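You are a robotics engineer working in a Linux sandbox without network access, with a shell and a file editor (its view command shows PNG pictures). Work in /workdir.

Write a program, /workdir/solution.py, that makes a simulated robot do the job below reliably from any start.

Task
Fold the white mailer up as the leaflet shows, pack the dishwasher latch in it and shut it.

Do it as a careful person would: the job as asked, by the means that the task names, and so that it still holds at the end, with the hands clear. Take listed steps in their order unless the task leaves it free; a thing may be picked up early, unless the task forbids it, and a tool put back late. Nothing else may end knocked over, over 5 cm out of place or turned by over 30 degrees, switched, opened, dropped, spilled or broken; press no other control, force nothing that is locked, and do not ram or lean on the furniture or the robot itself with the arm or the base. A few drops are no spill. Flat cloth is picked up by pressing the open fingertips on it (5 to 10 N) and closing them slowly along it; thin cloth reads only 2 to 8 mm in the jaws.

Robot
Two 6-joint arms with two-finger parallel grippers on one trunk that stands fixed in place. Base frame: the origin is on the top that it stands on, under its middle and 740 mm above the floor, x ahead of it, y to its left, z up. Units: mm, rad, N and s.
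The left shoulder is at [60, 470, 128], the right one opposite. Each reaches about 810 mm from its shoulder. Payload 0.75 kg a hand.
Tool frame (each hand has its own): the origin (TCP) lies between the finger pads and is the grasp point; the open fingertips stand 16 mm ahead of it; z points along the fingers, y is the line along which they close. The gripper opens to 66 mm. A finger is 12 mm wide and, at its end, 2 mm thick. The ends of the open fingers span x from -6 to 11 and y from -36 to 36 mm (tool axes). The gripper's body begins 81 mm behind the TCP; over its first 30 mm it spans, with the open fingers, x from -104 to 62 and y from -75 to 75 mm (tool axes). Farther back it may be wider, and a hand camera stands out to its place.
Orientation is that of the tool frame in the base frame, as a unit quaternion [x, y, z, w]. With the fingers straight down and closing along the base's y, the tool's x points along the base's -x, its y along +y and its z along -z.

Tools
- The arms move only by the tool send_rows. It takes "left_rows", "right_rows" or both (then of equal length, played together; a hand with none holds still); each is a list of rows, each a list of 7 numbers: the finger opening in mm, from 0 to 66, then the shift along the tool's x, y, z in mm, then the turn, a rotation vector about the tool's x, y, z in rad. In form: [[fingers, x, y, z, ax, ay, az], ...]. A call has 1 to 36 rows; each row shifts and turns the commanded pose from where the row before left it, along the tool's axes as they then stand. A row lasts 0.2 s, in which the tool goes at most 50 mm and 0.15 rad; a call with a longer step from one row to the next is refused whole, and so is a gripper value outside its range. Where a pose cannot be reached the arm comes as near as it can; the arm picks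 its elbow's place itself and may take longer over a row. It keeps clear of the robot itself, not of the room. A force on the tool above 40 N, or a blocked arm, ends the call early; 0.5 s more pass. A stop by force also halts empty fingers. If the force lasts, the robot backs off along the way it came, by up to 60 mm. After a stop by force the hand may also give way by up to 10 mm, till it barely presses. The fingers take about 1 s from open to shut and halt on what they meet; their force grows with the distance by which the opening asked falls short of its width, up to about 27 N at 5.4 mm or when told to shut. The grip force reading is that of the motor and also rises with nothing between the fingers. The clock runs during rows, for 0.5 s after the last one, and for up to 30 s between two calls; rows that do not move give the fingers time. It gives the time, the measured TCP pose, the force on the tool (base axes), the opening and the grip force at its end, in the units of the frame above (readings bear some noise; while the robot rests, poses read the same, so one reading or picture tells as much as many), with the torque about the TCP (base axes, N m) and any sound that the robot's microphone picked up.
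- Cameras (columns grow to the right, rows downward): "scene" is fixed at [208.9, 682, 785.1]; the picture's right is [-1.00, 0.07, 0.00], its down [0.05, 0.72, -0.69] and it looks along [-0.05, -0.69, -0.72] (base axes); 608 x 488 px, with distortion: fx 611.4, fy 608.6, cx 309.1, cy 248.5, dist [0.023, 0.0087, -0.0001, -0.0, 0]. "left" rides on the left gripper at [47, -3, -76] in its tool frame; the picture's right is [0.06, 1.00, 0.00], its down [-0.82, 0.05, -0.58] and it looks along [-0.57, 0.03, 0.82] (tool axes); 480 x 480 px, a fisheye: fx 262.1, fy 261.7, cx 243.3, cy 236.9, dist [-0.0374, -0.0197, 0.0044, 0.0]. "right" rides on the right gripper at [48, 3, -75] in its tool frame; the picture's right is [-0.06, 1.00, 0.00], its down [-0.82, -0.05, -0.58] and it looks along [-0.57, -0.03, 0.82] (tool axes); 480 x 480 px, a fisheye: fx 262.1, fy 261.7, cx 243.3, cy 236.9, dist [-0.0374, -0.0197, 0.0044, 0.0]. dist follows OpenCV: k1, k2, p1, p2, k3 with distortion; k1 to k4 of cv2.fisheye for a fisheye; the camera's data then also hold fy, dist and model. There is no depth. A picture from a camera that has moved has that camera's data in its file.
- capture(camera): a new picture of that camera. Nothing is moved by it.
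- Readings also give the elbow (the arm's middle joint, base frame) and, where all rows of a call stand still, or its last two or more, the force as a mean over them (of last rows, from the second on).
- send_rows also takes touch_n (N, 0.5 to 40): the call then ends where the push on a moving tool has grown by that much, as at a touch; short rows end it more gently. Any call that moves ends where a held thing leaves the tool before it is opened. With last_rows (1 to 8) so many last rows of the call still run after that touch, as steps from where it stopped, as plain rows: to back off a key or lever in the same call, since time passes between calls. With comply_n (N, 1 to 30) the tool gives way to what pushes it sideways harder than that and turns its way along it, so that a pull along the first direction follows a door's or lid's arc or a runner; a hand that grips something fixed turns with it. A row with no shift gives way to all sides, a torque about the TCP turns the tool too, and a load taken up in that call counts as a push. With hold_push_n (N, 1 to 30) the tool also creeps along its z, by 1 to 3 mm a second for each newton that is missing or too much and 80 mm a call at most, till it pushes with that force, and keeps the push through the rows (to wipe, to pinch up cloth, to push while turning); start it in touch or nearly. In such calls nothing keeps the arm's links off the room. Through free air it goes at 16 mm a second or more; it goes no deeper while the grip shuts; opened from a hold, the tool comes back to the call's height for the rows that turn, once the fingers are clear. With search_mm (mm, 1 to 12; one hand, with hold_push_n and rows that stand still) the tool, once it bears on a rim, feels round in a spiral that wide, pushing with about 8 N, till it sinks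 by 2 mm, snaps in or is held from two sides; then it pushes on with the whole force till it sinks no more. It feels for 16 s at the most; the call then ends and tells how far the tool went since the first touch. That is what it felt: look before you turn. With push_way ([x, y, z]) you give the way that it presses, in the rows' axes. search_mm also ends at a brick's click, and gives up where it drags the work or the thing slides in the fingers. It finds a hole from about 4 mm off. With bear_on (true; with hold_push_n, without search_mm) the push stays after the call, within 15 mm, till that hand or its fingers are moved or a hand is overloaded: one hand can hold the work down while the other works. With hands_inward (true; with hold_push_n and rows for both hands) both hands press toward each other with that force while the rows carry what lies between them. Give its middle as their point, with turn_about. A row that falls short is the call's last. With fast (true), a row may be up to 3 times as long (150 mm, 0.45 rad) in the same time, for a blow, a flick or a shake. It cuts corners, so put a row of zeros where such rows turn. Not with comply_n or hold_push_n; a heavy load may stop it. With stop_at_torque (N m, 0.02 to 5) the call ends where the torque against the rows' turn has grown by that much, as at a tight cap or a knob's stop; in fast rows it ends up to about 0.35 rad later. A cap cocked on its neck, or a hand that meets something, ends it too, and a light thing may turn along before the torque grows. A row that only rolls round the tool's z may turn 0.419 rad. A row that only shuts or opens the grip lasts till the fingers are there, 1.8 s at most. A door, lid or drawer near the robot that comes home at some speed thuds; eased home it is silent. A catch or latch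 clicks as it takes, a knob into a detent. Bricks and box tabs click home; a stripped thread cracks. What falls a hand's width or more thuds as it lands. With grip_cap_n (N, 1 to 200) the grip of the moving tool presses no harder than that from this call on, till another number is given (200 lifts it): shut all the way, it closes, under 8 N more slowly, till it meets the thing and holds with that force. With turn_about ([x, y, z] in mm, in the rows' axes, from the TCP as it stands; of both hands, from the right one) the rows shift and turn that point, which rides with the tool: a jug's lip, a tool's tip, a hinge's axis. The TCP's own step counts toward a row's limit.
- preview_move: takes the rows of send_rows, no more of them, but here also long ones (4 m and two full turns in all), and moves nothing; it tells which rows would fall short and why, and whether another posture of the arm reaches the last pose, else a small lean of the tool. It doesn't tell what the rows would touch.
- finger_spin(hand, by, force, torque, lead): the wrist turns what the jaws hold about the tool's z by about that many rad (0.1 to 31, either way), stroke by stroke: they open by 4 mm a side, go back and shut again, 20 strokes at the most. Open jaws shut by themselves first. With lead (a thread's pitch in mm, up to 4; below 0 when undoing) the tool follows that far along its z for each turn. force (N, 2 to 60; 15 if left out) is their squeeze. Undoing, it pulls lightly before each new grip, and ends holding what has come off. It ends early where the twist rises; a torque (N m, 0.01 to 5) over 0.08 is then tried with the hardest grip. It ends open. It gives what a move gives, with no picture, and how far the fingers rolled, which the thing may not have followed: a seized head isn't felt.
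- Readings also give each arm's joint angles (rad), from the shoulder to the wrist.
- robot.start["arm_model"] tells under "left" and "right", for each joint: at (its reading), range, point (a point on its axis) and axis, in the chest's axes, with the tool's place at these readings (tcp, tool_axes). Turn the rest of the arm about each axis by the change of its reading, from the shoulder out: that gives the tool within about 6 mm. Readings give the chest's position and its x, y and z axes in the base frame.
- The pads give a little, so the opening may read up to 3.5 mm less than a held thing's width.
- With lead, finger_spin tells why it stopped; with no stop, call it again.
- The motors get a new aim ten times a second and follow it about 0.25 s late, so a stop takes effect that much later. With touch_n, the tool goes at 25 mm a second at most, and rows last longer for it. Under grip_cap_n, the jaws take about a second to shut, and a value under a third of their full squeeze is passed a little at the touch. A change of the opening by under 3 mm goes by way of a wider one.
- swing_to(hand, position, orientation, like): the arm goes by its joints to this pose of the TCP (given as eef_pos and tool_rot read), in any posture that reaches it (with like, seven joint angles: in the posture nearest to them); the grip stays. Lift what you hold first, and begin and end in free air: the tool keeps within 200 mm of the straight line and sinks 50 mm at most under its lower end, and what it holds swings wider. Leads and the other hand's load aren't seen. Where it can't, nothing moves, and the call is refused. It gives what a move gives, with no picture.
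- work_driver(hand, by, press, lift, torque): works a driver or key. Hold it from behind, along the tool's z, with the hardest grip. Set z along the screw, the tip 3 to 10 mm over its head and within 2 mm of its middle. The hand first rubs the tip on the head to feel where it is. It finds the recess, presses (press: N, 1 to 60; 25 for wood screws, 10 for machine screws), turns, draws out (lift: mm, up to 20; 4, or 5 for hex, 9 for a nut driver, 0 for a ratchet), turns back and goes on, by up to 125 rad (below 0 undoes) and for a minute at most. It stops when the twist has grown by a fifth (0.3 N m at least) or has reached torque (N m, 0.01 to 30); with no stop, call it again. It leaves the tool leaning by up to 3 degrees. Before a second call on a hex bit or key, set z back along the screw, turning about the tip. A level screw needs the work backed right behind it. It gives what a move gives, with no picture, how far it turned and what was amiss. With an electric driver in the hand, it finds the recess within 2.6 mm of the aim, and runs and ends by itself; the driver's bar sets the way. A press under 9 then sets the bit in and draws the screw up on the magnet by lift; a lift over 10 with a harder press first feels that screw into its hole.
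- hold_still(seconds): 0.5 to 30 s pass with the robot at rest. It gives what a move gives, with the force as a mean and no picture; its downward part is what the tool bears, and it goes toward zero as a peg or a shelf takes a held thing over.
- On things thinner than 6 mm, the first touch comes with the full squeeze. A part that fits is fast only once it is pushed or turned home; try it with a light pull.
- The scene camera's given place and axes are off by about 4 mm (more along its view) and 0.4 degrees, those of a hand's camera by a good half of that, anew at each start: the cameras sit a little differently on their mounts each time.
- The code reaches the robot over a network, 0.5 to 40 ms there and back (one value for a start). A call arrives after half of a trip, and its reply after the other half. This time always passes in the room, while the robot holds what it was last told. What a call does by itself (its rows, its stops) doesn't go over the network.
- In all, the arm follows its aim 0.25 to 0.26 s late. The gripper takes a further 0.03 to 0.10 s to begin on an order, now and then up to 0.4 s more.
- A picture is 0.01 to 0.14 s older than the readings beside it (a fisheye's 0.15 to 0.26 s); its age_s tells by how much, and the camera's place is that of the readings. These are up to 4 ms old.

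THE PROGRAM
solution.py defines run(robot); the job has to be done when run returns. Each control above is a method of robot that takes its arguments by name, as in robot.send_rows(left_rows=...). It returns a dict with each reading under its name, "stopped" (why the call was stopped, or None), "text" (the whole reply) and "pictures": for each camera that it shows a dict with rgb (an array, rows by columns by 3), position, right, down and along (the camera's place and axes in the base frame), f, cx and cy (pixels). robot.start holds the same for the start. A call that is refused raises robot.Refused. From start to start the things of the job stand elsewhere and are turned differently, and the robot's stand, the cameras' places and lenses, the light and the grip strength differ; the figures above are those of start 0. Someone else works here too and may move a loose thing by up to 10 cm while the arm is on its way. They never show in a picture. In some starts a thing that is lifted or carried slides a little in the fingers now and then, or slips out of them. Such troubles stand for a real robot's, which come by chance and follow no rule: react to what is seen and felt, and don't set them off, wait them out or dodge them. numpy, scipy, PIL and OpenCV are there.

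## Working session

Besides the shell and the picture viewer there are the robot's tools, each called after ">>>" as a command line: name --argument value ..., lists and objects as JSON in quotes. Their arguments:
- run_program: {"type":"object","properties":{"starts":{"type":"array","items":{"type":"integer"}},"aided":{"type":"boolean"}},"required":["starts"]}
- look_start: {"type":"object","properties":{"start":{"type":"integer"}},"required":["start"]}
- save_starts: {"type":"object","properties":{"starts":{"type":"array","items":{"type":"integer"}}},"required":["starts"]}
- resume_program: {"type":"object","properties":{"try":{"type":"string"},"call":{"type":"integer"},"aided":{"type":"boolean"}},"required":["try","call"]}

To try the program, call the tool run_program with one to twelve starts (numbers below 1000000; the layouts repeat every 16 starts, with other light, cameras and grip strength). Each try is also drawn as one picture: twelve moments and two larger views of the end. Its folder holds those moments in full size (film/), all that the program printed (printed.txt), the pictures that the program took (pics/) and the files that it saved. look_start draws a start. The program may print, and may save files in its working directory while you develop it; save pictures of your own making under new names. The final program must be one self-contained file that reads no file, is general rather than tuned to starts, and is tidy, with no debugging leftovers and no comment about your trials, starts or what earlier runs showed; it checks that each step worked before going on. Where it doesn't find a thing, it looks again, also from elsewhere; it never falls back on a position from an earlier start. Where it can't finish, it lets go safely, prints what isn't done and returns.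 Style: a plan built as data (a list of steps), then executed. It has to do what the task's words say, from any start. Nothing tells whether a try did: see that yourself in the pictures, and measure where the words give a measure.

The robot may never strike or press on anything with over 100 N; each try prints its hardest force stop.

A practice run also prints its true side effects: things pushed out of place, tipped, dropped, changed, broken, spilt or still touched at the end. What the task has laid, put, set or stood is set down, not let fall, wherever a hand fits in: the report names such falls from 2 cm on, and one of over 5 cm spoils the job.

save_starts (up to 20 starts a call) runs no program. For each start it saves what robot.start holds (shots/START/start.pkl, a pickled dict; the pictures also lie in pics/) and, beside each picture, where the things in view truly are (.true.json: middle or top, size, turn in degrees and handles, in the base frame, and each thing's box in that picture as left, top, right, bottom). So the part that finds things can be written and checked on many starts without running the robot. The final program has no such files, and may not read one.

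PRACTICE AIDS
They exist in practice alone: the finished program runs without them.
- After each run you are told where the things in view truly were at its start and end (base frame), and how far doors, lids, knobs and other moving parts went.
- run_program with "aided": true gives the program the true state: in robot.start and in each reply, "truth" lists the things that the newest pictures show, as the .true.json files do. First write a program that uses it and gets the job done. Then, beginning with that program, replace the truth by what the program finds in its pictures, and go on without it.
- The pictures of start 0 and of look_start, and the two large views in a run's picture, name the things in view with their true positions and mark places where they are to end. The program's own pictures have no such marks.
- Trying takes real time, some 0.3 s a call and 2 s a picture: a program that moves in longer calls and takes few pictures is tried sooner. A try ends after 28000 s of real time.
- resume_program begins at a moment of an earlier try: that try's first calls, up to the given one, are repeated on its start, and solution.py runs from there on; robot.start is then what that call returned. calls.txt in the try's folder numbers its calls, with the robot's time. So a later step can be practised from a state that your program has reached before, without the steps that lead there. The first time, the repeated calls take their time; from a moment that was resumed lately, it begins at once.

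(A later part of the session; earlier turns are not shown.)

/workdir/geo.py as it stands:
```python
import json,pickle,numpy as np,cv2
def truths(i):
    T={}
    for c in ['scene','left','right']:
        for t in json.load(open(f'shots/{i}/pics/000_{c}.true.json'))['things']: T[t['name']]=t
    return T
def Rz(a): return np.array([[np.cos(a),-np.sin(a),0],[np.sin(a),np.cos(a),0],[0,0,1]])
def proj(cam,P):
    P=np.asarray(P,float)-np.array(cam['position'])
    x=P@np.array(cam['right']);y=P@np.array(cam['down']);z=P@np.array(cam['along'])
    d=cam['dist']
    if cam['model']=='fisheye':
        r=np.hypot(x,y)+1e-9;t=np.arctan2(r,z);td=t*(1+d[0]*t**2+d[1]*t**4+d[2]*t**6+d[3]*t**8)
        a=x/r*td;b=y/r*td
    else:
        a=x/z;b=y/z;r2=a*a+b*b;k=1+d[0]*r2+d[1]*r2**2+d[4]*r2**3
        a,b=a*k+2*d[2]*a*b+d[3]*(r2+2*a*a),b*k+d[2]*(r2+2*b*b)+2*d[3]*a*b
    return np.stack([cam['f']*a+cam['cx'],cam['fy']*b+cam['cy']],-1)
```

```bash
cd /workdir && cat job.py && cat stages.py && cat solution.py
```

```text
from core import *
S=np.diag([1.,-1,1])
def pad(R,d,g=66): return TIP+[0,np.sign(R[:,1]@d)*g/2,0]
def cs(a): a=np.radians(a); return np.cos(a),np.sin(a)
class Count:
    def __init__(s,robot): s.robot=robot; s.n=0; s.start=robot.start; s.Refused=robot.Refused
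    def __getattr__(s,k):
        def f(**kw): s.n+=1; return getattr(s.robot,k)(**kw)
        return f
def play(robot,stages,base=0):
    j=Job(robot)
    if base:
        for h,a in j.b.arm.items(): j.b.swing(h,a.way,near=a.q)
    for s in stages:
        j.log('--',s.__name__,'after call',base+j.robot.n); j.see()
        try:
            if s(j) is False: j.log('FAILED'); return
        except (SystemError,robot.Refused) as e: j.log('ERR',e); return
    j.log('-- end after call',base+j.robot.n)
class Job:
    """poses are written for the near hand on the +y side; s=-1 mirrors them"""
    def __init__(j,robot,start=9):
        robot=Count(robot); j.robot=robot; j.b=Bot(robot); j.log=Log(); j.s=1; j.dry='dry' in j.b.r
        for h in SIDE: j.b.arm[h].dq=np.radians(DQ[start][h]); j.b.arm[h].sync()
        if not j.dry: j.b.r=dict(j.b.r,truth=robot.capture(camera='scene').get('truth',j.b.r['truth']))
        j.c,j.M=mframe(j.b.r)
    def hand(j,k): return 'left' if (k=='near')==(j.s>0) else 'right'
    def world(j,w):
        m=S if j.s<0 else np.eye(3)
        return Way(j.c+j.M@m@w.p,j.M@m@w.R@m,w.gap,j.M@m@w.push,m@w.at)
    def go(j,speed=120,kw={},**p):
        if not j.b.move(speed,kw,**{j.hand(k):[j.world(w) for w in v] for k,v in p.items()}): j.st('STOP'); raise SystemError('stopped')
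    def swing(j,**p):
        for k,w in p.items():
            w=[j.world(x) for x in (w if isinstance(w,list) else [w])]; j.b.swing(j.hand(k),w[0],w[1:])
    def see(j):
        if not j.dry: j.c,j.M=mframe(j.b.r)
    def e(j,k): return j.M.T@j.b.err(j.hand(k))*[1,j.s,1]
    def st(j,tag): j.log(tag,I(j.e('near')),I(j.e('far')),angs(j.b.r))
    def a(j,k,d=50): return d if j.dry else T(j.b.r)[k.replace('near','right' if j.s>0 else 'left').replace('far','left' if j.s>0 else 'right')]['now']
    def wait(j,t): j.b.take(j.robot.hold_still(seconds=t))
    def pic(j,*cams):
        for c in cams: j.robot.capture(camera=j.hand(c) if c in('near','far') else c)
    def drag(j,c,yaw):
        s,j.s=j.s,1
        def two(z,N=0): return dict(near=[Way([0,110,z],tool(15,-90,-90),0,[0,0,-N])],far=[Way([0,-110,z],tool(15,90,90),0,[0,0,-N])])
        j.swing(**{k:v[0] for k,v in two(60).items()}); j.go(80,**two(10)); j.go(30,**two(4,8))
        j.c,j.M=np.array([*c,0.]),Rz(yaw); j.go(40,**two(4,8)); j.go(30,**two(8)); j.go(**two(60)); j.see(); j.s=s; j.st('dragged')
def side(a,r,N=0,T=0,dn=0,t=8,x=0,g=66):
    R=tool(t,-90,-90); c,s=cs(a); u=np.array([0,c,s]); n=np.array([0,-s,c])
    return Way(np.array([x,93.4,1.5])+r*u-1.5*n,R,g,-N*u+T*n-[0,0,dn],pad(R,[0,1,0],g))
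def front(a,r,N=0,T=0,dn=0,t=5,y=55):
    R=tool(t,180,90); c,s=cs(a); u=np.array([c,0,s]); n=np.array([-s,0,c])
    return Way(np.array([56.5,y,1.5])+r*u-1.5*n,R,66,-N*u+T*n-[0,0,dn],pad(R,[1,0,0]))
def holder(x,y,z,N=0,t=15,az=70): return Way([x,y,z],tool(t,az,180),66,[0,0,-N])
def mirror(w): return Way(S@w.p,S@w.R@S,w.gap,S@w.push,S@w.at)

def lidpt(a,lid,r):
    c1,s1=cs(a); c2,s2=cs(a+lid); return np.array([-56.5-51.2*c1-(r-51.2)*c2,1.5+51.2*s1+(r-51.2)*s2])
def wing(a,r=146.5,N=0,T=0,dn=0,t=8,lid=None):
    R=tool(t,-18,-90); l=a*.6 if lid is None else lid; x,z=lidpt(a,l,r); c,s=cs(a+l/2)
    return Way([x,103,z-1.5],R,66,Rz(-18)@[N*c+T*s,0,-N*s+T*c-dn],pad(R,[-1,0,0]))
def peg(a,lid=0,y=106,r=110,t=55):
    f=np.clip((a-10)/60,0,1); R=Ry(f*85)@tool(t+f*15,-90,90); x,z=lidpt(a,lid,r); c,s=cs(a+lid)
    return Way([x-2*s,y,z-2*c],R,66,at=low(tool(t,-90,90),66))
def pinch(t,z=3,g=66,gc=None,dn=0,x=45,y=45):
    R=Ry(-t)@tool(0,90,0); return Way([x,y,z],R,g if gc is None else gc,[0,0,-dn],pad(R,[-1,0,0],g))
def peg(a,lid=0,y=104,r=100,t=52,N=0):
    R=tool(t,-90,-90); x,z=lidpt(a,lid,r); c,s=cs(a+lid); off=13*s+(15*c if c>0 else 0)*c if c>-.3 else 6
    return Way([x-off*s,y,max(6,z-off*c)],R,0,[N*s,0,N*c])
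from job import *
def back(z,N=0,x=-15,y=-50,t=20): return holder(x,y,z,N,t,65)
def to_a(j): j.drag((212,-92),38); j.s=-1; j.go(far=[Way([0,-110,120],tool(15,90,90),0)])
def front_up(j):
    j.s=-1; j.swing(far=back(120,y=-90),near=pinch(-2,70))
    for cap in (15,15,17,17):
        j.go(near=[pinch(-2,12)]); j.go(30,near=[pinch(-2,dn=28)])
        j.go(30,dict(grip_cap_n=cap),near=[pinch(-2,g=61,gc=0,dn=28)])
        j.go(100,near=[pinch(18,g=61,gc=0,dn=28)]); j.st(cap); j.log(j.b.r['right_finger_gap'])
        j.go(60,near=[pinch(6,g=61,gc=0,dn=28)]); j.go(60,dict(grip_cap_n=200),near=[pinch(6,dn=20),pinch(4,10),pinch(0,30)]); j.st('rel'); j.see()
        if j.a('front wall')>5: break
    else: return False
    j.go(near=[pinch(0,50),front(20,75,t=20),front(3,58,t=45)],far=[back(60),back(12)]); j.go(30,far=[back(4,25)],near=[front(0,56,t=45)])
    j.go(40,near=[front(1,43,1,t=45)]); j.st('under')
    j.go(60,near=[front(10,43,2,4,t=45),front(20,44,2,5,t=40),front(30,44,3,5,t=35),front(55,42,2,6,t=25)]); j.st(55)
    j.go(60,near=[front(30,44,t=30),front(15,46,t=35),front(15,65,t=35),front(50,110,t=10)]); j.st('rel')
    j.go(far=[back(12),back(60)],near=[Way([30,130,120],front(0,0).R,0)])
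    return j.a('front wall')>12
def back_up(j):
    j.s=-1
    def press(z,N=0): return Way([99,-55,z],tool(20,65,180),0,[0,0,-N])
    j.go(far=[press(70),press(28)])
    j.swing(near=[peg(40,y=150,t=30)]+[peg(a) for a in range(10,140,20)]); j.go(near=[peg(12,y=140)])
    j.go(30,far=[press(6,1)]); j.st('seesaw'); j.pic('scene','near')
    j.go(60,near=[peg(12)]); j.st('under'); j.go(30,far=[press(28)]); j.st('down')
    def hold(z,N=0): return back(z,N,15,0,25)
    j.go(far=[press(70),hold(70),hold(25)]); j.go(30,far=[hold(10),hold(4,25)]); j.st('hold')
    if j.a('back wall')<4: return False
    for a in (30,50,70): j.go(60,near=[peg(a,6,N=2)]); j.st(a)
    def fold(top): j.go(60,near=[peg(a,6,N=2) for a in range(40,top,15)]+[peg(top,6,N=3)]); j.st(top)
    def rel(top):
        j.go(60,near=[peg(a) for a in range(top,top//2-15,-15)]+[peg(top//2-15)]); a=j.a('back wall'); j.wait(5); j.log('  rest',a,j.a('back wall'))
    rel(70); fold(70); rel(70); fold(70); j.wait(25); j.st('held'); rel(70); j.pic('scene')
import sys
sys.path.insert(0,'/workdir')
from stages import *
def run(robot): play(robot,[to_a,front_up,back_up])
```

```bash
cd /workdir && cat core.py && cat kin.py && cat dry.py && cat coll.py && cat dev.py && cat lg.sh
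```

```text
import numpy as np, pickle, cv2
from scipy.spatial.transform import Rotation as Rot
import kin
from kin import SIDE
from dev import unit,frame,Rx,Ry,Rz,pose,T,mframe,angs,I
TIP=np.array([2.5,0,16.])
GIVE=np.radians([0.14,0.14,0.25,0.6,0.6,1.0])   # rad per N m
def gravity(h,q):
    p,R,pts,ax=kin.chain(h,q); ms=[(0.8,(pts[1]+pts[2])/2,1),(0.8,(pts[2]+pts[3])/2,3),(0.9,pts[3]+R@[-10,0,70],5)]
    return np.array([sum(ax[j]@np.cross(c-pts[j],[0,0,-9.8*m]) for m,c,k in ms if k>=j) for j in range(6)])/1000
def sag_band(h,q):
    G=gravity(h,q)
    return np.radians([0,0.11+0.135*G[1],-0.4+0.265*G[2],0.75*G[3],0.5*G[4],0]),np.radians([0.28,0.16+0.072*abs(G[1]),0.48,0.17,0.13,0.25])
class Way:
    def __init__(s,p,R,gap=0,push=(0,0,0),at=TIP):
        s.p=np.array(p,float); s.R=R; s.gap=gap; s.push=np.array(push,float); s.at=np.array(at,float)
    @property
    def tcp(s): return s.p-s.R@s.at
class Arm:
    def __init__(s,h,r):
        s.h=h; s.dq=np.zeros(6); s.read(r); s.sync()
    def read(s,r):
        q=kin.joints(r,s.h); sol=kin.ik(s.h,*pose(r,s.h)); q2=min(sol,key=lambda a:abs(a-q).sum()) if sol else q
        s.q=(q+q2)/2 if abs(q2-q).max()<.004 else q; s.gap=r[s.h+'_finger_gap']
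    def sync(s):
        s.des=s.q.copy(); s.u=np.zeros(6); s.side=np.zeros(6); s.cmd=kin.fk(s.h,s.q-sag_band(s.h,s.q)[0]); s.bias=np.zeros(6)
        p,R=s.true(); s.way=Way(p+R@TIP,R,66 if s.gap>60 else max(0,s.gap))
    def true(s): return kin.fk(s.h,s.q+s.dq)
    def solve(s,p,R,near):
        sol=kin.ik(s.h,p,R)
        if not sol: raise ValueError(f'{s.h} cannot reach {p}')
        return min(sol,key=lambda a:abs(a-near).sum())-s.dq
    def row(s,w):
        q=s.solve(w.tcp,w.R,s.des); sag,band=sag_band(s.h,q)
        if abs(q-s.des).max()>1: print('JUMP',s.h,q,s.des)
        tau=kin.jac(s.h,q).T@np.r_[w.push,np.cross(w.R@w.at,w.push)]/1000; u=tau*GIVE
        s.side=np.clip(s.side+(q+u-s.des-s.u)/np.radians(0.08),-1,1); s.des=q; s.u=u
        p,R=kin.fk(s.h,q-sag+band*s.side+u+s.bias); p0,R0=s.cmd; s.cmd=(p,R); s.way=w
        return [float(np.clip(w.gap,0,66)),*map(float,R0.T@(p-p0)),*map(float,Rot.from_matrix(R0.T@R).as_rotvec())]
def blend(a,b,f):
    R=a.R@Rot.from_rotvec(Rot.from_matrix(a.R.T@b.R).as_rotvec()*f).as_matrix(); p0=a.tcp+a.R@b.at
    return Way(p0+(b.p-p0)*f,R,a.gap+(b.gap-a.gap)*f,a.push+(b.push-a.push)*f,b.at)
def margin(h,q,path):
    m=9
    for a,b in zip(path,path[1:]+path[-1:]):
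        for f in (.25,.5,.75,1):
            w=blend(a,b,f); sol=kin.ik(h,w.tcp,w.R)
            if not sol: return -1
            n=min(sol,key=lambda x:abs(x-q).sum())
            if abs(n-q).max()>1.3: return -1
            q=n; m=min(m,(q-kin.LIM[:,0]).min(),(kin.LIM[:,1]-q).min())
    return m
class Bot:
    def __init__(s,robot):
        s.robot=robot; s.r=robot.start; s.arm={h:Arm(h,s.r) for h in SIDE}
    def take(s,r):
        s.r=r
        for a in s.arm.values(): a.read(r)
    def move(s,speed=120,kw={},**paths):
        rows={h:[] for h in paths}
        for i in range(max(map(len,paths.values()))):
            seg={h:(s.arm[h].way,w[min(i,len(w)-1)]) for h,w in paths.items()}
            n=max(max(np.linalg.norm(b.tcp-a.tcp)/(speed*.2),np.linalg.norm(Rot.from_matrix(a.R.T@b.R).as_rotvec())/min(.11,speed*.002),abs(b.gap-a.gap)/14,np.linalg.norm(b.push-a.push)/4) for a,b in seg.values())
            n=max(1,int(np.ceil(n-1e-6)))
            for h,(a,b) in seg.items(): rows[h]+=[s.arm[h].row(blend(a,b,(k+1)/n)) for k in range(n)]
        n=len(next(iter(rows.values())))
        for i in range(0,n,36):
            s.take(s.robot.send_rows(**{h+'_rows':v[i:i+36] for h,v in rows.items()},**kw))
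            if s.r['stopped']:
                print('STOP',s.r['stopped'])
                for h in paths: s.arm[h].sync()
                return False
        return True
    def swing(s,h,w,then=(),near=None):
        a=s.arm[h]; sol=kin.ik(h,w.tcp,w.R)
        if not sol: raise ValueError(f'{h} cannot reach {w.p}')
        q=max(sol,key=lambda q:min(margin(h,q,[w,*then]),.25)-.01*abs(q[3]))-a.dq
        if near is not None: q=a.solve(w.tcp,w.R,near)
        sag,band=sag_band(h,q); side=np.sign(q-a.q); qc=q-sag+band*side; p,R=kin.fk(h,qc)
        s.take(s.robot.swing_to(hand=h,position=p.tolist(),orientation=Rot.from_matrix(R).as_quat().tolist(),like=np.insert(qc,2,0).tolist()))
        a.cmd=(p,R); a.des=q; a.u=np.zeros(6); a.side=side; a.bias=np.zeros(6); a.way=Way(w.p,w.R,a.way.gap,at=w.at)
        if w.gap!=a.way.gap: s.move(**{h:[w]})
    def where(s,h):
        a=s.arm[h]; p,R=a.true(); return p+R@a.way.at
    def err(s,h): return s.where(h)-s.arm[h].way.p
DQ={14:{'left':[0.59,-0.37,0.28,0.29,-1.96,-1.7],'right':[-0.31,0.44,-0.52,0.58,0.74,-0.85]},9:{'left':[-0.05,0.3,-0.32,-0.09,0.31,1.36],'right':[-0.89,-0.03,0.04,1.87,0.63,-0.94]}}
def tool(tilt,az,roll):
    """fingers lean by tilt from straight down toward azimuth az; roll 0: fisheye below, closing line level"""
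    return Rz(az)@Ry(180-tilt)@Rz(roll)
class Log:
    def __init__(s): s.f=open('log.txt','w')
    def __call__(s,*a): print(*a,file=s.f,flush=True)

def low(R,gap):
    """the lower fingertip"""
    return TIP+[0,-np.sign(R[2,1])*(gap/2+1),0]
import numpy as np
from scipy.spatial.transform import Rotation as Rot
L1,L2,L3,BEND=305.9,300.0,200.0,0.1961
SIDE={'left':-1,'right':1}
LIM=np.array([[-3.05,3.05],[-1.81,1.22],[0.04,3.10],[-3.05,3.05],[-1.83,2.19],[-3.05,3.05]])
def rz(a): c,s=np.cos(a),np.sin(a); return np.array([[c,-s,0],[s,c,0],[0,0,1.]])
def ry(a): c,s=np.cos(a),np.sin(a); return np.array([[c,0,s],[0,1,0],[-s,0,c]])
def shoulder(h): return np.array([60.,-470*SIDE[h],128])
def chain(h,q):
    s=SIDE[h]; p0=shoulder(h); R0=rz(s*q[0]); R1=R0@ry(q[1])
    pe=p0+R1@ry(BEND)@[0,0,L1]; R2=R1@ry(q[2]); pw=pe+R2[:,2]*L2
    R3=R2@rz(s*q[3]); R4=R3@ry(q[4]); R5=R4@rz(s*q[5])
    pts=np.array([p0,p0,pe,pw,pw,pw]); ax=np.array([[0,0,s],R0[:,1],R0[:,1],s*R2[:,2],R3[:,1],s*R4[:,2]])
    return pw+R5[:,2]*L3,R5,pts,ax
def fk(h,q): return chain(h,q)[:2]
def jac(h,q):
    p,R,pts,ax=chain(h,q); return np.vstack([np.cross(ax,p-pts).T,ax.T])
def ik(h,p,R):
    """all solutions (elbow up), within limits"""
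    s=SIDE[h]; w=p-R[:,2]*L3-shoulder(h); d=np.linalg.norm(w)
    c=(d*d-L1*L1-L2*L2)/(2*L1*L2)
    if abs(c)>1: return []
    e=np.arccos(c); az=np.arctan2(w[1],w[0]); t=np.arctan2(np.hypot(w[0],w[1]),w[2])
    q1=t-np.arctan2(L2*np.sin(e),L1+L2*np.cos(e))-BEND; q2=e+BEND
    W=(rz(az)@ry(q1+q2)).T@R; out=[]
    b=np.arccos(np.clip(W[2,2],-1,1))
    for sg in (1,-1):
        q=np.array([s*az,q1,q2,s*np.arctan2(sg*W[1,2],sg*W[0,2]),sg*b,s*np.arctan2(sg*W[2,1],-sg*W[2,0])])
        if np.all(q>=LIM[:,0]) and np.all(q<=LIM[:,1]): out.append(q)
    return out
def joints(r,h): q=r[h+'_joint angles']; return np.array([q[0],q[1],q[3],q[4],q[5],q[6]])
"""dry.py START : runs solution.py against a fake robot (kinematics only)"""
import sys,json,pickle,runpy,os,numpy as np,kin,core,coll
from scipy.spatial.transform import Rotation as Rot
from geo import truths
class Fake:
    class Refused(Exception): pass
    def __init__(s,i):
        s.start=pickle.load(open(f'/workdir/shots/{i}/start.pkl','rb')); s.start['truth']=list(truths(i).values()); s.r=dict(s.start); s.n=0; s.t=0; s.r['dry']=s.start['dry']=True
        s.q={h:kin.joints(s.r,h) for h in kin.SIDE}; s.cmd={h:kin.fk(h,s.q[h]-core.sag_band(h,s.q[h])[0]) for h in kin.SIDE}
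        s.dq={h:np.radians(core.DQ.get(i,{}).get(h,np.zeros(6))) for h in kin.SIDE}
    def set(s,h,near=None):
        sol=kin.ik(h,*s.cmd[h])
        if not sol: print('cmd out of reach',h,s.cmd[h][0]); return
        q=min(sol,key=lambda a:abs(a-(s.q[h] if near is None else near)).sum()); q=q+core.sag_band(h,q)[0]; s.q[h]=q; p,R=kin.fk(h,q)
        s.r[h+'_eef_pos']=p.tolist(); s.r[h+'_tool_rot']=Rot.from_matrix(R).as_quat().tolist(); s.r[h+'_joint angles']=np.insert(q,2,0).tolist()
    def clear(s):
        a=[(*kin.fk(h,s.q[h]+s.dq[h]),s.r[h+'_finger_gap']) for h in kin.SIDE]; return coll.hands(*a[0],*a[1])
    def send_rows(s,**kw):
        s.n+=1; worst=(99,'')
        for i in range(max(len(kw.get(h+'_rows',[])) for h in kin.SIDE)):
          for h in kin.SIDE:
            if h+'_rows' in kw:
                r=kw[h+'_rows'][i]
                assert np.linalg.norm(r[1:4])<=50 and np.linalg.norm(r[4:])<=.15,r
                p,R=s.cmd[h]; s.cmd[h]=(p+R@r[1:4],R@Rot.from_rotvec(r[4:]).as_matrix()); s.set(h); s.r[h+'_finger_gap']=r[0]
          worst=min(worst,s.clear())
        if worst[0]<12: print('call',s.n,'hands near %.0f %s'%worst)
        return dict(s.r)
    def swing_to(s,hand,position,orientation,like=None):
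        s.n+=1; s.cmd[hand]=(np.array(position),Rot.from_quat(orientation).as_matrix()); s.set(hand,np.delete(like,2) if like else None)
        if s.clear()[0]<12: print('swing',s.n,'hands near %.0f %s'%s.clear())
        return dict(s.r)
    def capture(s,camera): return dict(s.r)
    def hold_still(s,seconds): return dict(s.r)
f=Fake(int(sys.argv[1])); run=runpy.run_path('/workdir/solution.py')['run']; os.chdir('/workdir/tmp'); run(f); print('dry ok',f.n,'calls')
"""offline clearance model of the two hands"""
import numpy as np, kin
def boxes(gap):
    B={'rail':((-35,-75,-105),(25,75,-72)),'block':((-112,-30,-140),(-35,30,-79)),'eye':((25,-20,-110),(66,20,-66)),'wrist':((-35,-35,-235),(35,35,-105))}
    for s in(1,-1):
        for k,d in enumerate(range(0,88,8)):
            w=min(6+d*.29,26); a=gap/2+d*.07; t=gap/2+2+min(d,70)*.42; y=sorted((s*a,s*t))
            B[f'finger{s}_{k}']=((2.5-w,y[0],16-d-8),(2.5+w,y[1],16-d))
    return list(B),np.array(list(B.values()),float)
def cloud(gap):
    names,B=boxes(gap); P=[];N=[]
    for n,(a,b) in zip(names,B):
        g=np.stack(np.meshgrid(*[np.linspace(a[i],b[i],max(2,int((b[i]-a[i])/10)+2)) for i in range(3)]),-1).reshape(-1,3)
        g=g[((g==a)|(g==b)).any(1)]; P.append(g); N+=[n]*len(g)
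    return np.vstack(P),np.array(N)
_C={}
def cl(gap):
    k=int(gap/3+.5)*3
    if k not in _C: _C[k]=(*cloud(k),*boxes(k))
    return _C[k]
def sdf(P,B):
    c=B.mean(1); h=(B[:,1]-B[:,0])/2; d=abs(P[:,None]-c)-h
    return np.linalg.norm(np.maximum(d,0),axis=2)+np.minimum(d.max(2),0)
def hands(pl,Rl,gl,pr,Rr,gr):
    P,N,_,_=cl(gl); _,_,names,B=cl(gr)
    Q=(P@Rl.T+pl-pr)@Rr; k=np.linalg.norm(Q-[0,0,-90],axis=1)<220
    if not k.any(): return 99,''
    d=sdf(Q[k],B); i,j=np.unravel_index(d.argmin(),d.shape); return d[i,j],f'L.{N[k][i]}-R.{names[j]}'
def table(p,R,g):
    P,N,_,_=cl(g); k=P[:,2]<-15; z=P[k]@R[2]+p[2]; return z.min(),N[k][z.argmin()]
import numpy as np, time, pickle, cv2, os
from scipy.spatial.transform import Rotation as Rot
np.set_printoptions(precision=1,suppress=True,linewidth=200)
def Rz(a): return Rot.from_euler('z',a,degrees=True).as_matrix()
def Ry(a): return Rot.from_euler('y',a,degrees=True).as_matrix()
def Rx(a): return Rot.from_euler('x',a,degrees=True).as_matrix()
def unit(v): v=np.asarray(v,float); return v/np.linalg.norm(v)
def frame(z,x):
    z=unit(z); x=np.asarray(x,float); x=unit(x-z*(x@z)); return np.stack([x,np.cross(z,x),z],1)
def pose(r,h): return np.array(r[h+'_eef_pos']), Rot.from_quat(r[h+'_tool_rot']).as_matrix()
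class Dev:
    def __init__(s,robot):
        s.robot=robot; s.r=robot.start
        s.cmd={h:pose(s.r,h) for h in('left','right')}; s.g={h:66 for h in s.cmd}
    def rows(s,h,way,step,ang):
        p,R=s.cmd[h]; out=[]
        for p1,R1,g in way:
            p1=np.asarray(p1,float)
            rv=Rot.from_matrix(R.T@R1).as_rotvec()
            n=max(1,int(np.ceil(max(np.linalg.norm(p1-p)/step,np.linalg.norm(rv)/ang))))
            for i in range(n):
                Ri=R@Rot.from_rotvec(rv*i/n).as_matrix()
                out.append([float(g),*map(float,Ri.T@(p1-p)/n),*map(float,rv/n)])
            p,R=p1,R1
        s.cmd[h]=(p,R); s.g[h]=g
        return out
    def go(s,step=40,ang=0.14,kw={},**ways):
        rows={h:s.rows(h,w,step,ang) for h,w in ways.items()}
        n=max(map(len,rows.values()))
        for h in rows: rows[h]+=[[s.g[h],0,0,0,0,0,0]]*(n-len(rows[h]))
        for i in range(0,n,36):
            s.r=s.robot.send_rows(**{h+'_rows':v[i:i+36] for h,v in rows.items()},**kw)
            if s.r['stopped']: print('STOP',s.r['stopped'])
        return s.r
    def show(s,h,tag=''):
        p,R=pose(s.r,h); pc,Rc=s.cmd[h]
        print(tag,h,'read',p,'err',p-pc,np.degrees(Rot.from_matrix(R@Rc.T).as_rotvec()),'F',s.r[h+'_ft_force'],'gap',s.r[h+'_finger_gap'])
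def T(r): return {t['name'].replace('white mailer ',''):t for t in r['truth']}
def mframe(r):
    m=T(r)['white mailer']; return np.array([*m['centre'][:2],0.]),Rz(m['yaw']-90)
def angs(r):
    t=T(r); m=t.get('white mailer',{}); c=m.get('centre',[0,0,0])
    return f"({c[0]:.0f},{c[1]:.0f}) y{m.get('yaw',0)-90:.0f}"+(f" t{m['tilt']}" if m.get('tilt') else '')+' '+' '.join(f"{''.join(w[0] for w in k.split()).upper()}={v['now']:.0f}" for k,v in sorted(t.items()) if 'now' in v and abs(v['now'])>=1.5)
def I(v): return '['+' '.join(f'{x:.0f}' for x in v)+']'
#!/bin/bash
# print log of the newest run(s)
d=$(ls -d /workdir/runs/* | tail -${1:-1})
for x in $d; do echo == $x; cat $x/log.txt; done
```

```bash
cd /workdir && sed -i 's/j.drag((212,-92),38)/j.drag((205,-100),34)/; s/front(3,58,t=45)\],far/front(3,58,t=42)],far/; s/front(0,56,t=45)/front(0,56,t=42)/; s/front(1,43,1,t=45)/front(1,43,1,t=42)/; s/front(10,43,2,4,t=45)/front(10,43,2,4,t=42)/' stages.py && python3 dry.py 9; ls runs | tail -5; ls shots/9 shots/9/pics; ls tmp | head -80
```

```text
dry ok 42 calls
032_start9
033_start9
034_start9
035_start9
036_start9
shots/9:
pics
start.pkl

shots/9/pics:
000_left.json
000_left.png
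000_left.true.json
000_right.json
000_right.png
000_right.true.json
000_scene.json
000_scene.png
000_scene.true.json
a.png
cal.pkl
exp017.py
exp019.py
exp022.py
exp024.py
exp025.py
exp026.py
exp028.py
exp031.py
exp034.py
leaf.png
log.txt
m.png
m0.png
m1.png
m2.png
m3.png
poses.pkl
rect.png
```

View /workdir/start0/pics/000_scene.png

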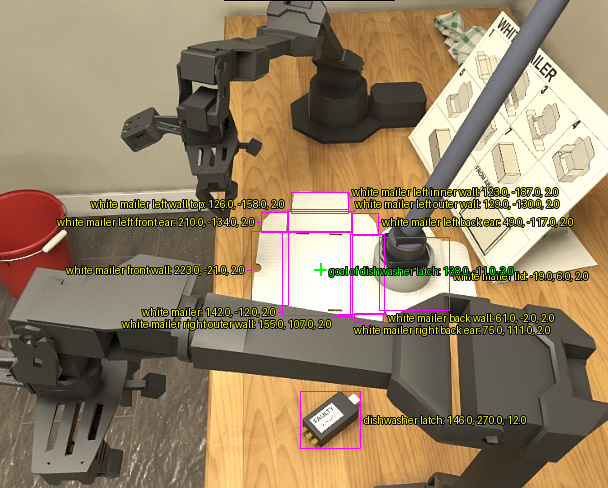

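>>> run_program --starts '[9]' --aided true

```text
start 9: the program ran to its end; ended at 76 s after 39 calls; force stops 0; side effects: none; picture: runs/037_start9/film.png
truly, at the start (base frame, mm): white mailer middle [239.0, -42.0, 2.0], turned 101.0 degrees; dishwasher latch middle [283.0, 200.0, 12.0], turned 150.0 degrees; white mailer inside top [235.0, -43.0, 3.0], turned 101.0 degrees; white mailer left front ear middle [340.0, -138.0, 2.0], turned to -0.0 degrees (shut 90.0, open 0.0); white mailer left outer wall middle [262.0, -159.0, 2.0], turned to -0.0 degrees (shut 90.0, open 0.0); white mailer front wall middle [319.0, -26.0, 2.0], turned to 0.0 degrees (shut 90.0, open 0.0); white mailer left wall top middle [268.0, -187.0, 2.0], turned to 0.0 degrees (shut 90.0, open 0.0); white mailer left inner wall middle [273.0, -215.0, 2.0], turned to 0.0 degrees (shut 90.0, open 0.0); white mailer left back ear middle [182.0, -170.0, 2.0], turned to 0.0 degrees (shut 90.0, open 0.0); white mailer right front ear middle [295.0, 86.0, 2.0], turned to -0.0 degrees (shut 90.0, open 0.0); white mailer back wall middle [158.0, -58.0, 2.0], turned to -0.0 degrees (shut 90.0, open 0.0); white mailer right inner wall middle [204.0, 131.0, 2.0], turned to 0.0 degrees (shut 90.0, open 0.0); white mailer right wall top middle [209.0, 103.0, 2.0], turned to 0.0 degrees (shut 90.0, open 0.0); white mailer right outer wall middle [215.0, 75.0, 2.0], turned to -0.0 degrees (shut 90.0, open 0.0); white mailer left lid wing middle [98.0, -173.0, 2.0], turned to 0.0 degrees (shut 90.0, open 0.0); white mailer lid middle [79.0, -74.0, 2.0], turned to -0.0 degrees (shut 90.0, open 0.0)
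truly, at the end (base frame, mm): white mailer middle [194.0, -104.0, 2.0], turned 113.0 degrees; dishwasher latch middle [283.0, 200.0, 12.0], turned 150.0 degrees; white mailer inside top [190.0, -105.0, 3.0], turned 113.0 degrees; white mailer front wall middle [269.0, -72.0, 2.0], turned to 0.3 degrees (shut 90.0, open 0.0); white mailer left front ear middle [312.0, -178.0, 2.0], turned to 0.5 degrees (shut 90.0, open 0.0); white mailer left outer wall middle [240.0, -213.0, 2.0], turned to 0.1 degrees (shut 90.0, open 0.0); white mailer left wall top middle [251.0, -240.0, 2.0], turned to 0.0 degrees (shut 90.0, open 0.0); white mailer right outer wall middle [148.0, 6.0, 2.0], turned to 0.2 degrees (shut 90.0, open 0.0); white mailer right wall top middle [136.0, 33.0, 2.0], turned to 0.0 degrees (shut 90.0, open 0.0); white mailer right back ear middle [75.0, -29.0, 2.0], turned to 0.4 degrees (shut 90.0, open 0.0); white mailer right inner wall middle [125.0, 59.0, 2.0], turned to -0.0 degrees (shut 90.0, open 0.0); white mailer left inner wall middle [262.0, -266.0, 2.0], turned to -0.0 degrees (shut 90.0, open 0.0); white mailer right front ear middle [224.0, 33.0, 2.0], turned to 0.1 degrees (shut 90.0, open 0.0); white mailer back wall middle [118.0, -135.0, 2.0], turned to -0.0 degrees (shut 90.0, open 0.0); white mailer left back ear middle [164.0, -240.0, 2.0], turned to 0.0 degrees (shut 90.0, open 0.0); white mailer right lid wing middle [4.0, -75.0, 2.0], turned to 0.2 degrees (shut 90.0, open 0.0)
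truly, parts that move: white mailer left front ear turns from 90 (shut) to 0 (open) degrees: -0 at the start, -0 to 0.5 on the way, 0.5 at the end; white mailer left outer wall turns from 90 (shut) to 0 (open) degrees: -0 at the start, -0 to 0.7 on the way, 0.1 at the end; white mailer front wall turns from 90 (shut) to 0 (open) degrees: 0 at the start, 0 to 1.7 on the way, 0.3 at the end; white mailer left wall top turns from 90 (shut) to 0 (open) degrees: 0 at the start, 0 to 0.1 on the way, 0 at the end; white mailer left inner wall turns from 90 (shut) to 0 (open) degrees: 0 at the start, 0 to 0 on the way, -0 at the end; white mailer left back ear turns from 90 (shut) to 0 (open) degrees: 0 at the start, 0 to 0 on the way, 0 at the end; white mailer right front ear turns from 90 (shut) to 0 (open) degrees: -0 at the start, -0 to 0.1 on the way, 0.1 at the end; white mailer back wall turns from 90 (shut) to 0 (open) degrees: -0 at the start, -0.2 to 0.1 on the way, -0 at the end
```

```bash
cd /workdir && ./lg.sh
```

```text
== /workdir/runs/037_start9
-- to_a after call 1
dragged [-2 1 -1] [0 -1 -0] (210,-94) y29 
-- front_up after call 11
15 [-13 3 -6] [1 0 0] (204,-97) y28 
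20.2
rel [-0 1 -1] [1 1 -0] (200,-101) y27 
15 [-12 4 -5] [1 0 -0] (194,-104) y26 
30.4
rel [-0 -0 -1] [1 0 -0] (194,-103) y25 
17 [-9 3 -3] [1 0 -0] (190,-105) y25 
38.4
rel [-0 -0 -0] [1 0 -0] (190,-105) y24 
17 [-14 4 -6] [1 1 0] (194,-103) y24 
21.1
rel [-0 0 -0] [1 1 0] (194,-104) y23 
FAILED
```

```bash
cd /workdir
cat geo.py t5.py; python3 t5.py 205 -100 30
```

```text
import json,pickle,numpy as np,cv2
def truths(i):
    T={}
    for c in ['scene','left','right']:
        for t in json.load(open(f'shots/{i}/pics/000_{c}.true.json'))['things']: T[t['name']]=t
    return T
def Rz(a): return np.array([[np.cos(a),-np.sin(a),0],[np.sin(a),np.cos(a),0],[0,0,1]])
def proj(cam,P):
    P=np.asarray(P,float)-np.array(cam['position'])
    x=P@np.array(cam['right']);y=P@np.array(cam['down']);z=P@np.array(cam['along'])
    d=cam['dist']
    if cam['model']=='fisheye':
        r=np.hypot(x,y)+1e-9;t=np.arctan2(r,z);td=t*(1+d[0]*t**2+d[1]*t**4+d[2]*t**6+d[3]*t**8)
        a=x/r*td;b=y/r*td
    else:
        a=x/z;b=y/z;r2=a*a+b*b;k=1+d[0]*r2+d[1]*r2**2+d[4]*r2**3
        a,b=a*k+2*d[2]*a*b+d[3]*(r2+2*a*a),b*k+d[2]*(r2+2*b*b)+2*d[3]*a*b
    return np.stack([cam['f']*a+cam['cx'],cam['fy']*b+cam['cy']],-1)
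from geo import *
import model,sys
P=[float(a) for a in sys.argv[1:4]]; ims=[]
for i in range(16):
    s=pickle.load(open(f'shots/{i}/start.pkl','rb')); cam=s['pictures']['scene']; k=2.5
    X,Y=np.meshgrid(np.arange(450,-250,-k),np.arange(400,-470,-k),indexing='ij')
    uv=proj(cam,np.stack([X,Y,0*X],-1)).astype(np.float32)
    o=cv2.remap(cam['rgb'][...,::-1].copy(),uv[...,0],uv[...,1],cv2.INTER_CUBIC)
    for p in model.PANELS.values():
        q=p['poly']@Rz(np.radians(P[2]))[:2,:2].T+P[:2]; cv2.polylines(o,[np.stack([(400-q[:,1])/k,(450-q[:,0])/k],1).astype(np.int32)],True,(255,0,0),1)
    cv2.putText(o,f"{i}",(3,14),0,.5,(0,255,255),1); ims.append(o)
cv2.imwrite('tmp/a.png',np.vstack([np.hstack(ims[i:i+4]) for i in range(0,16,4)]))
```

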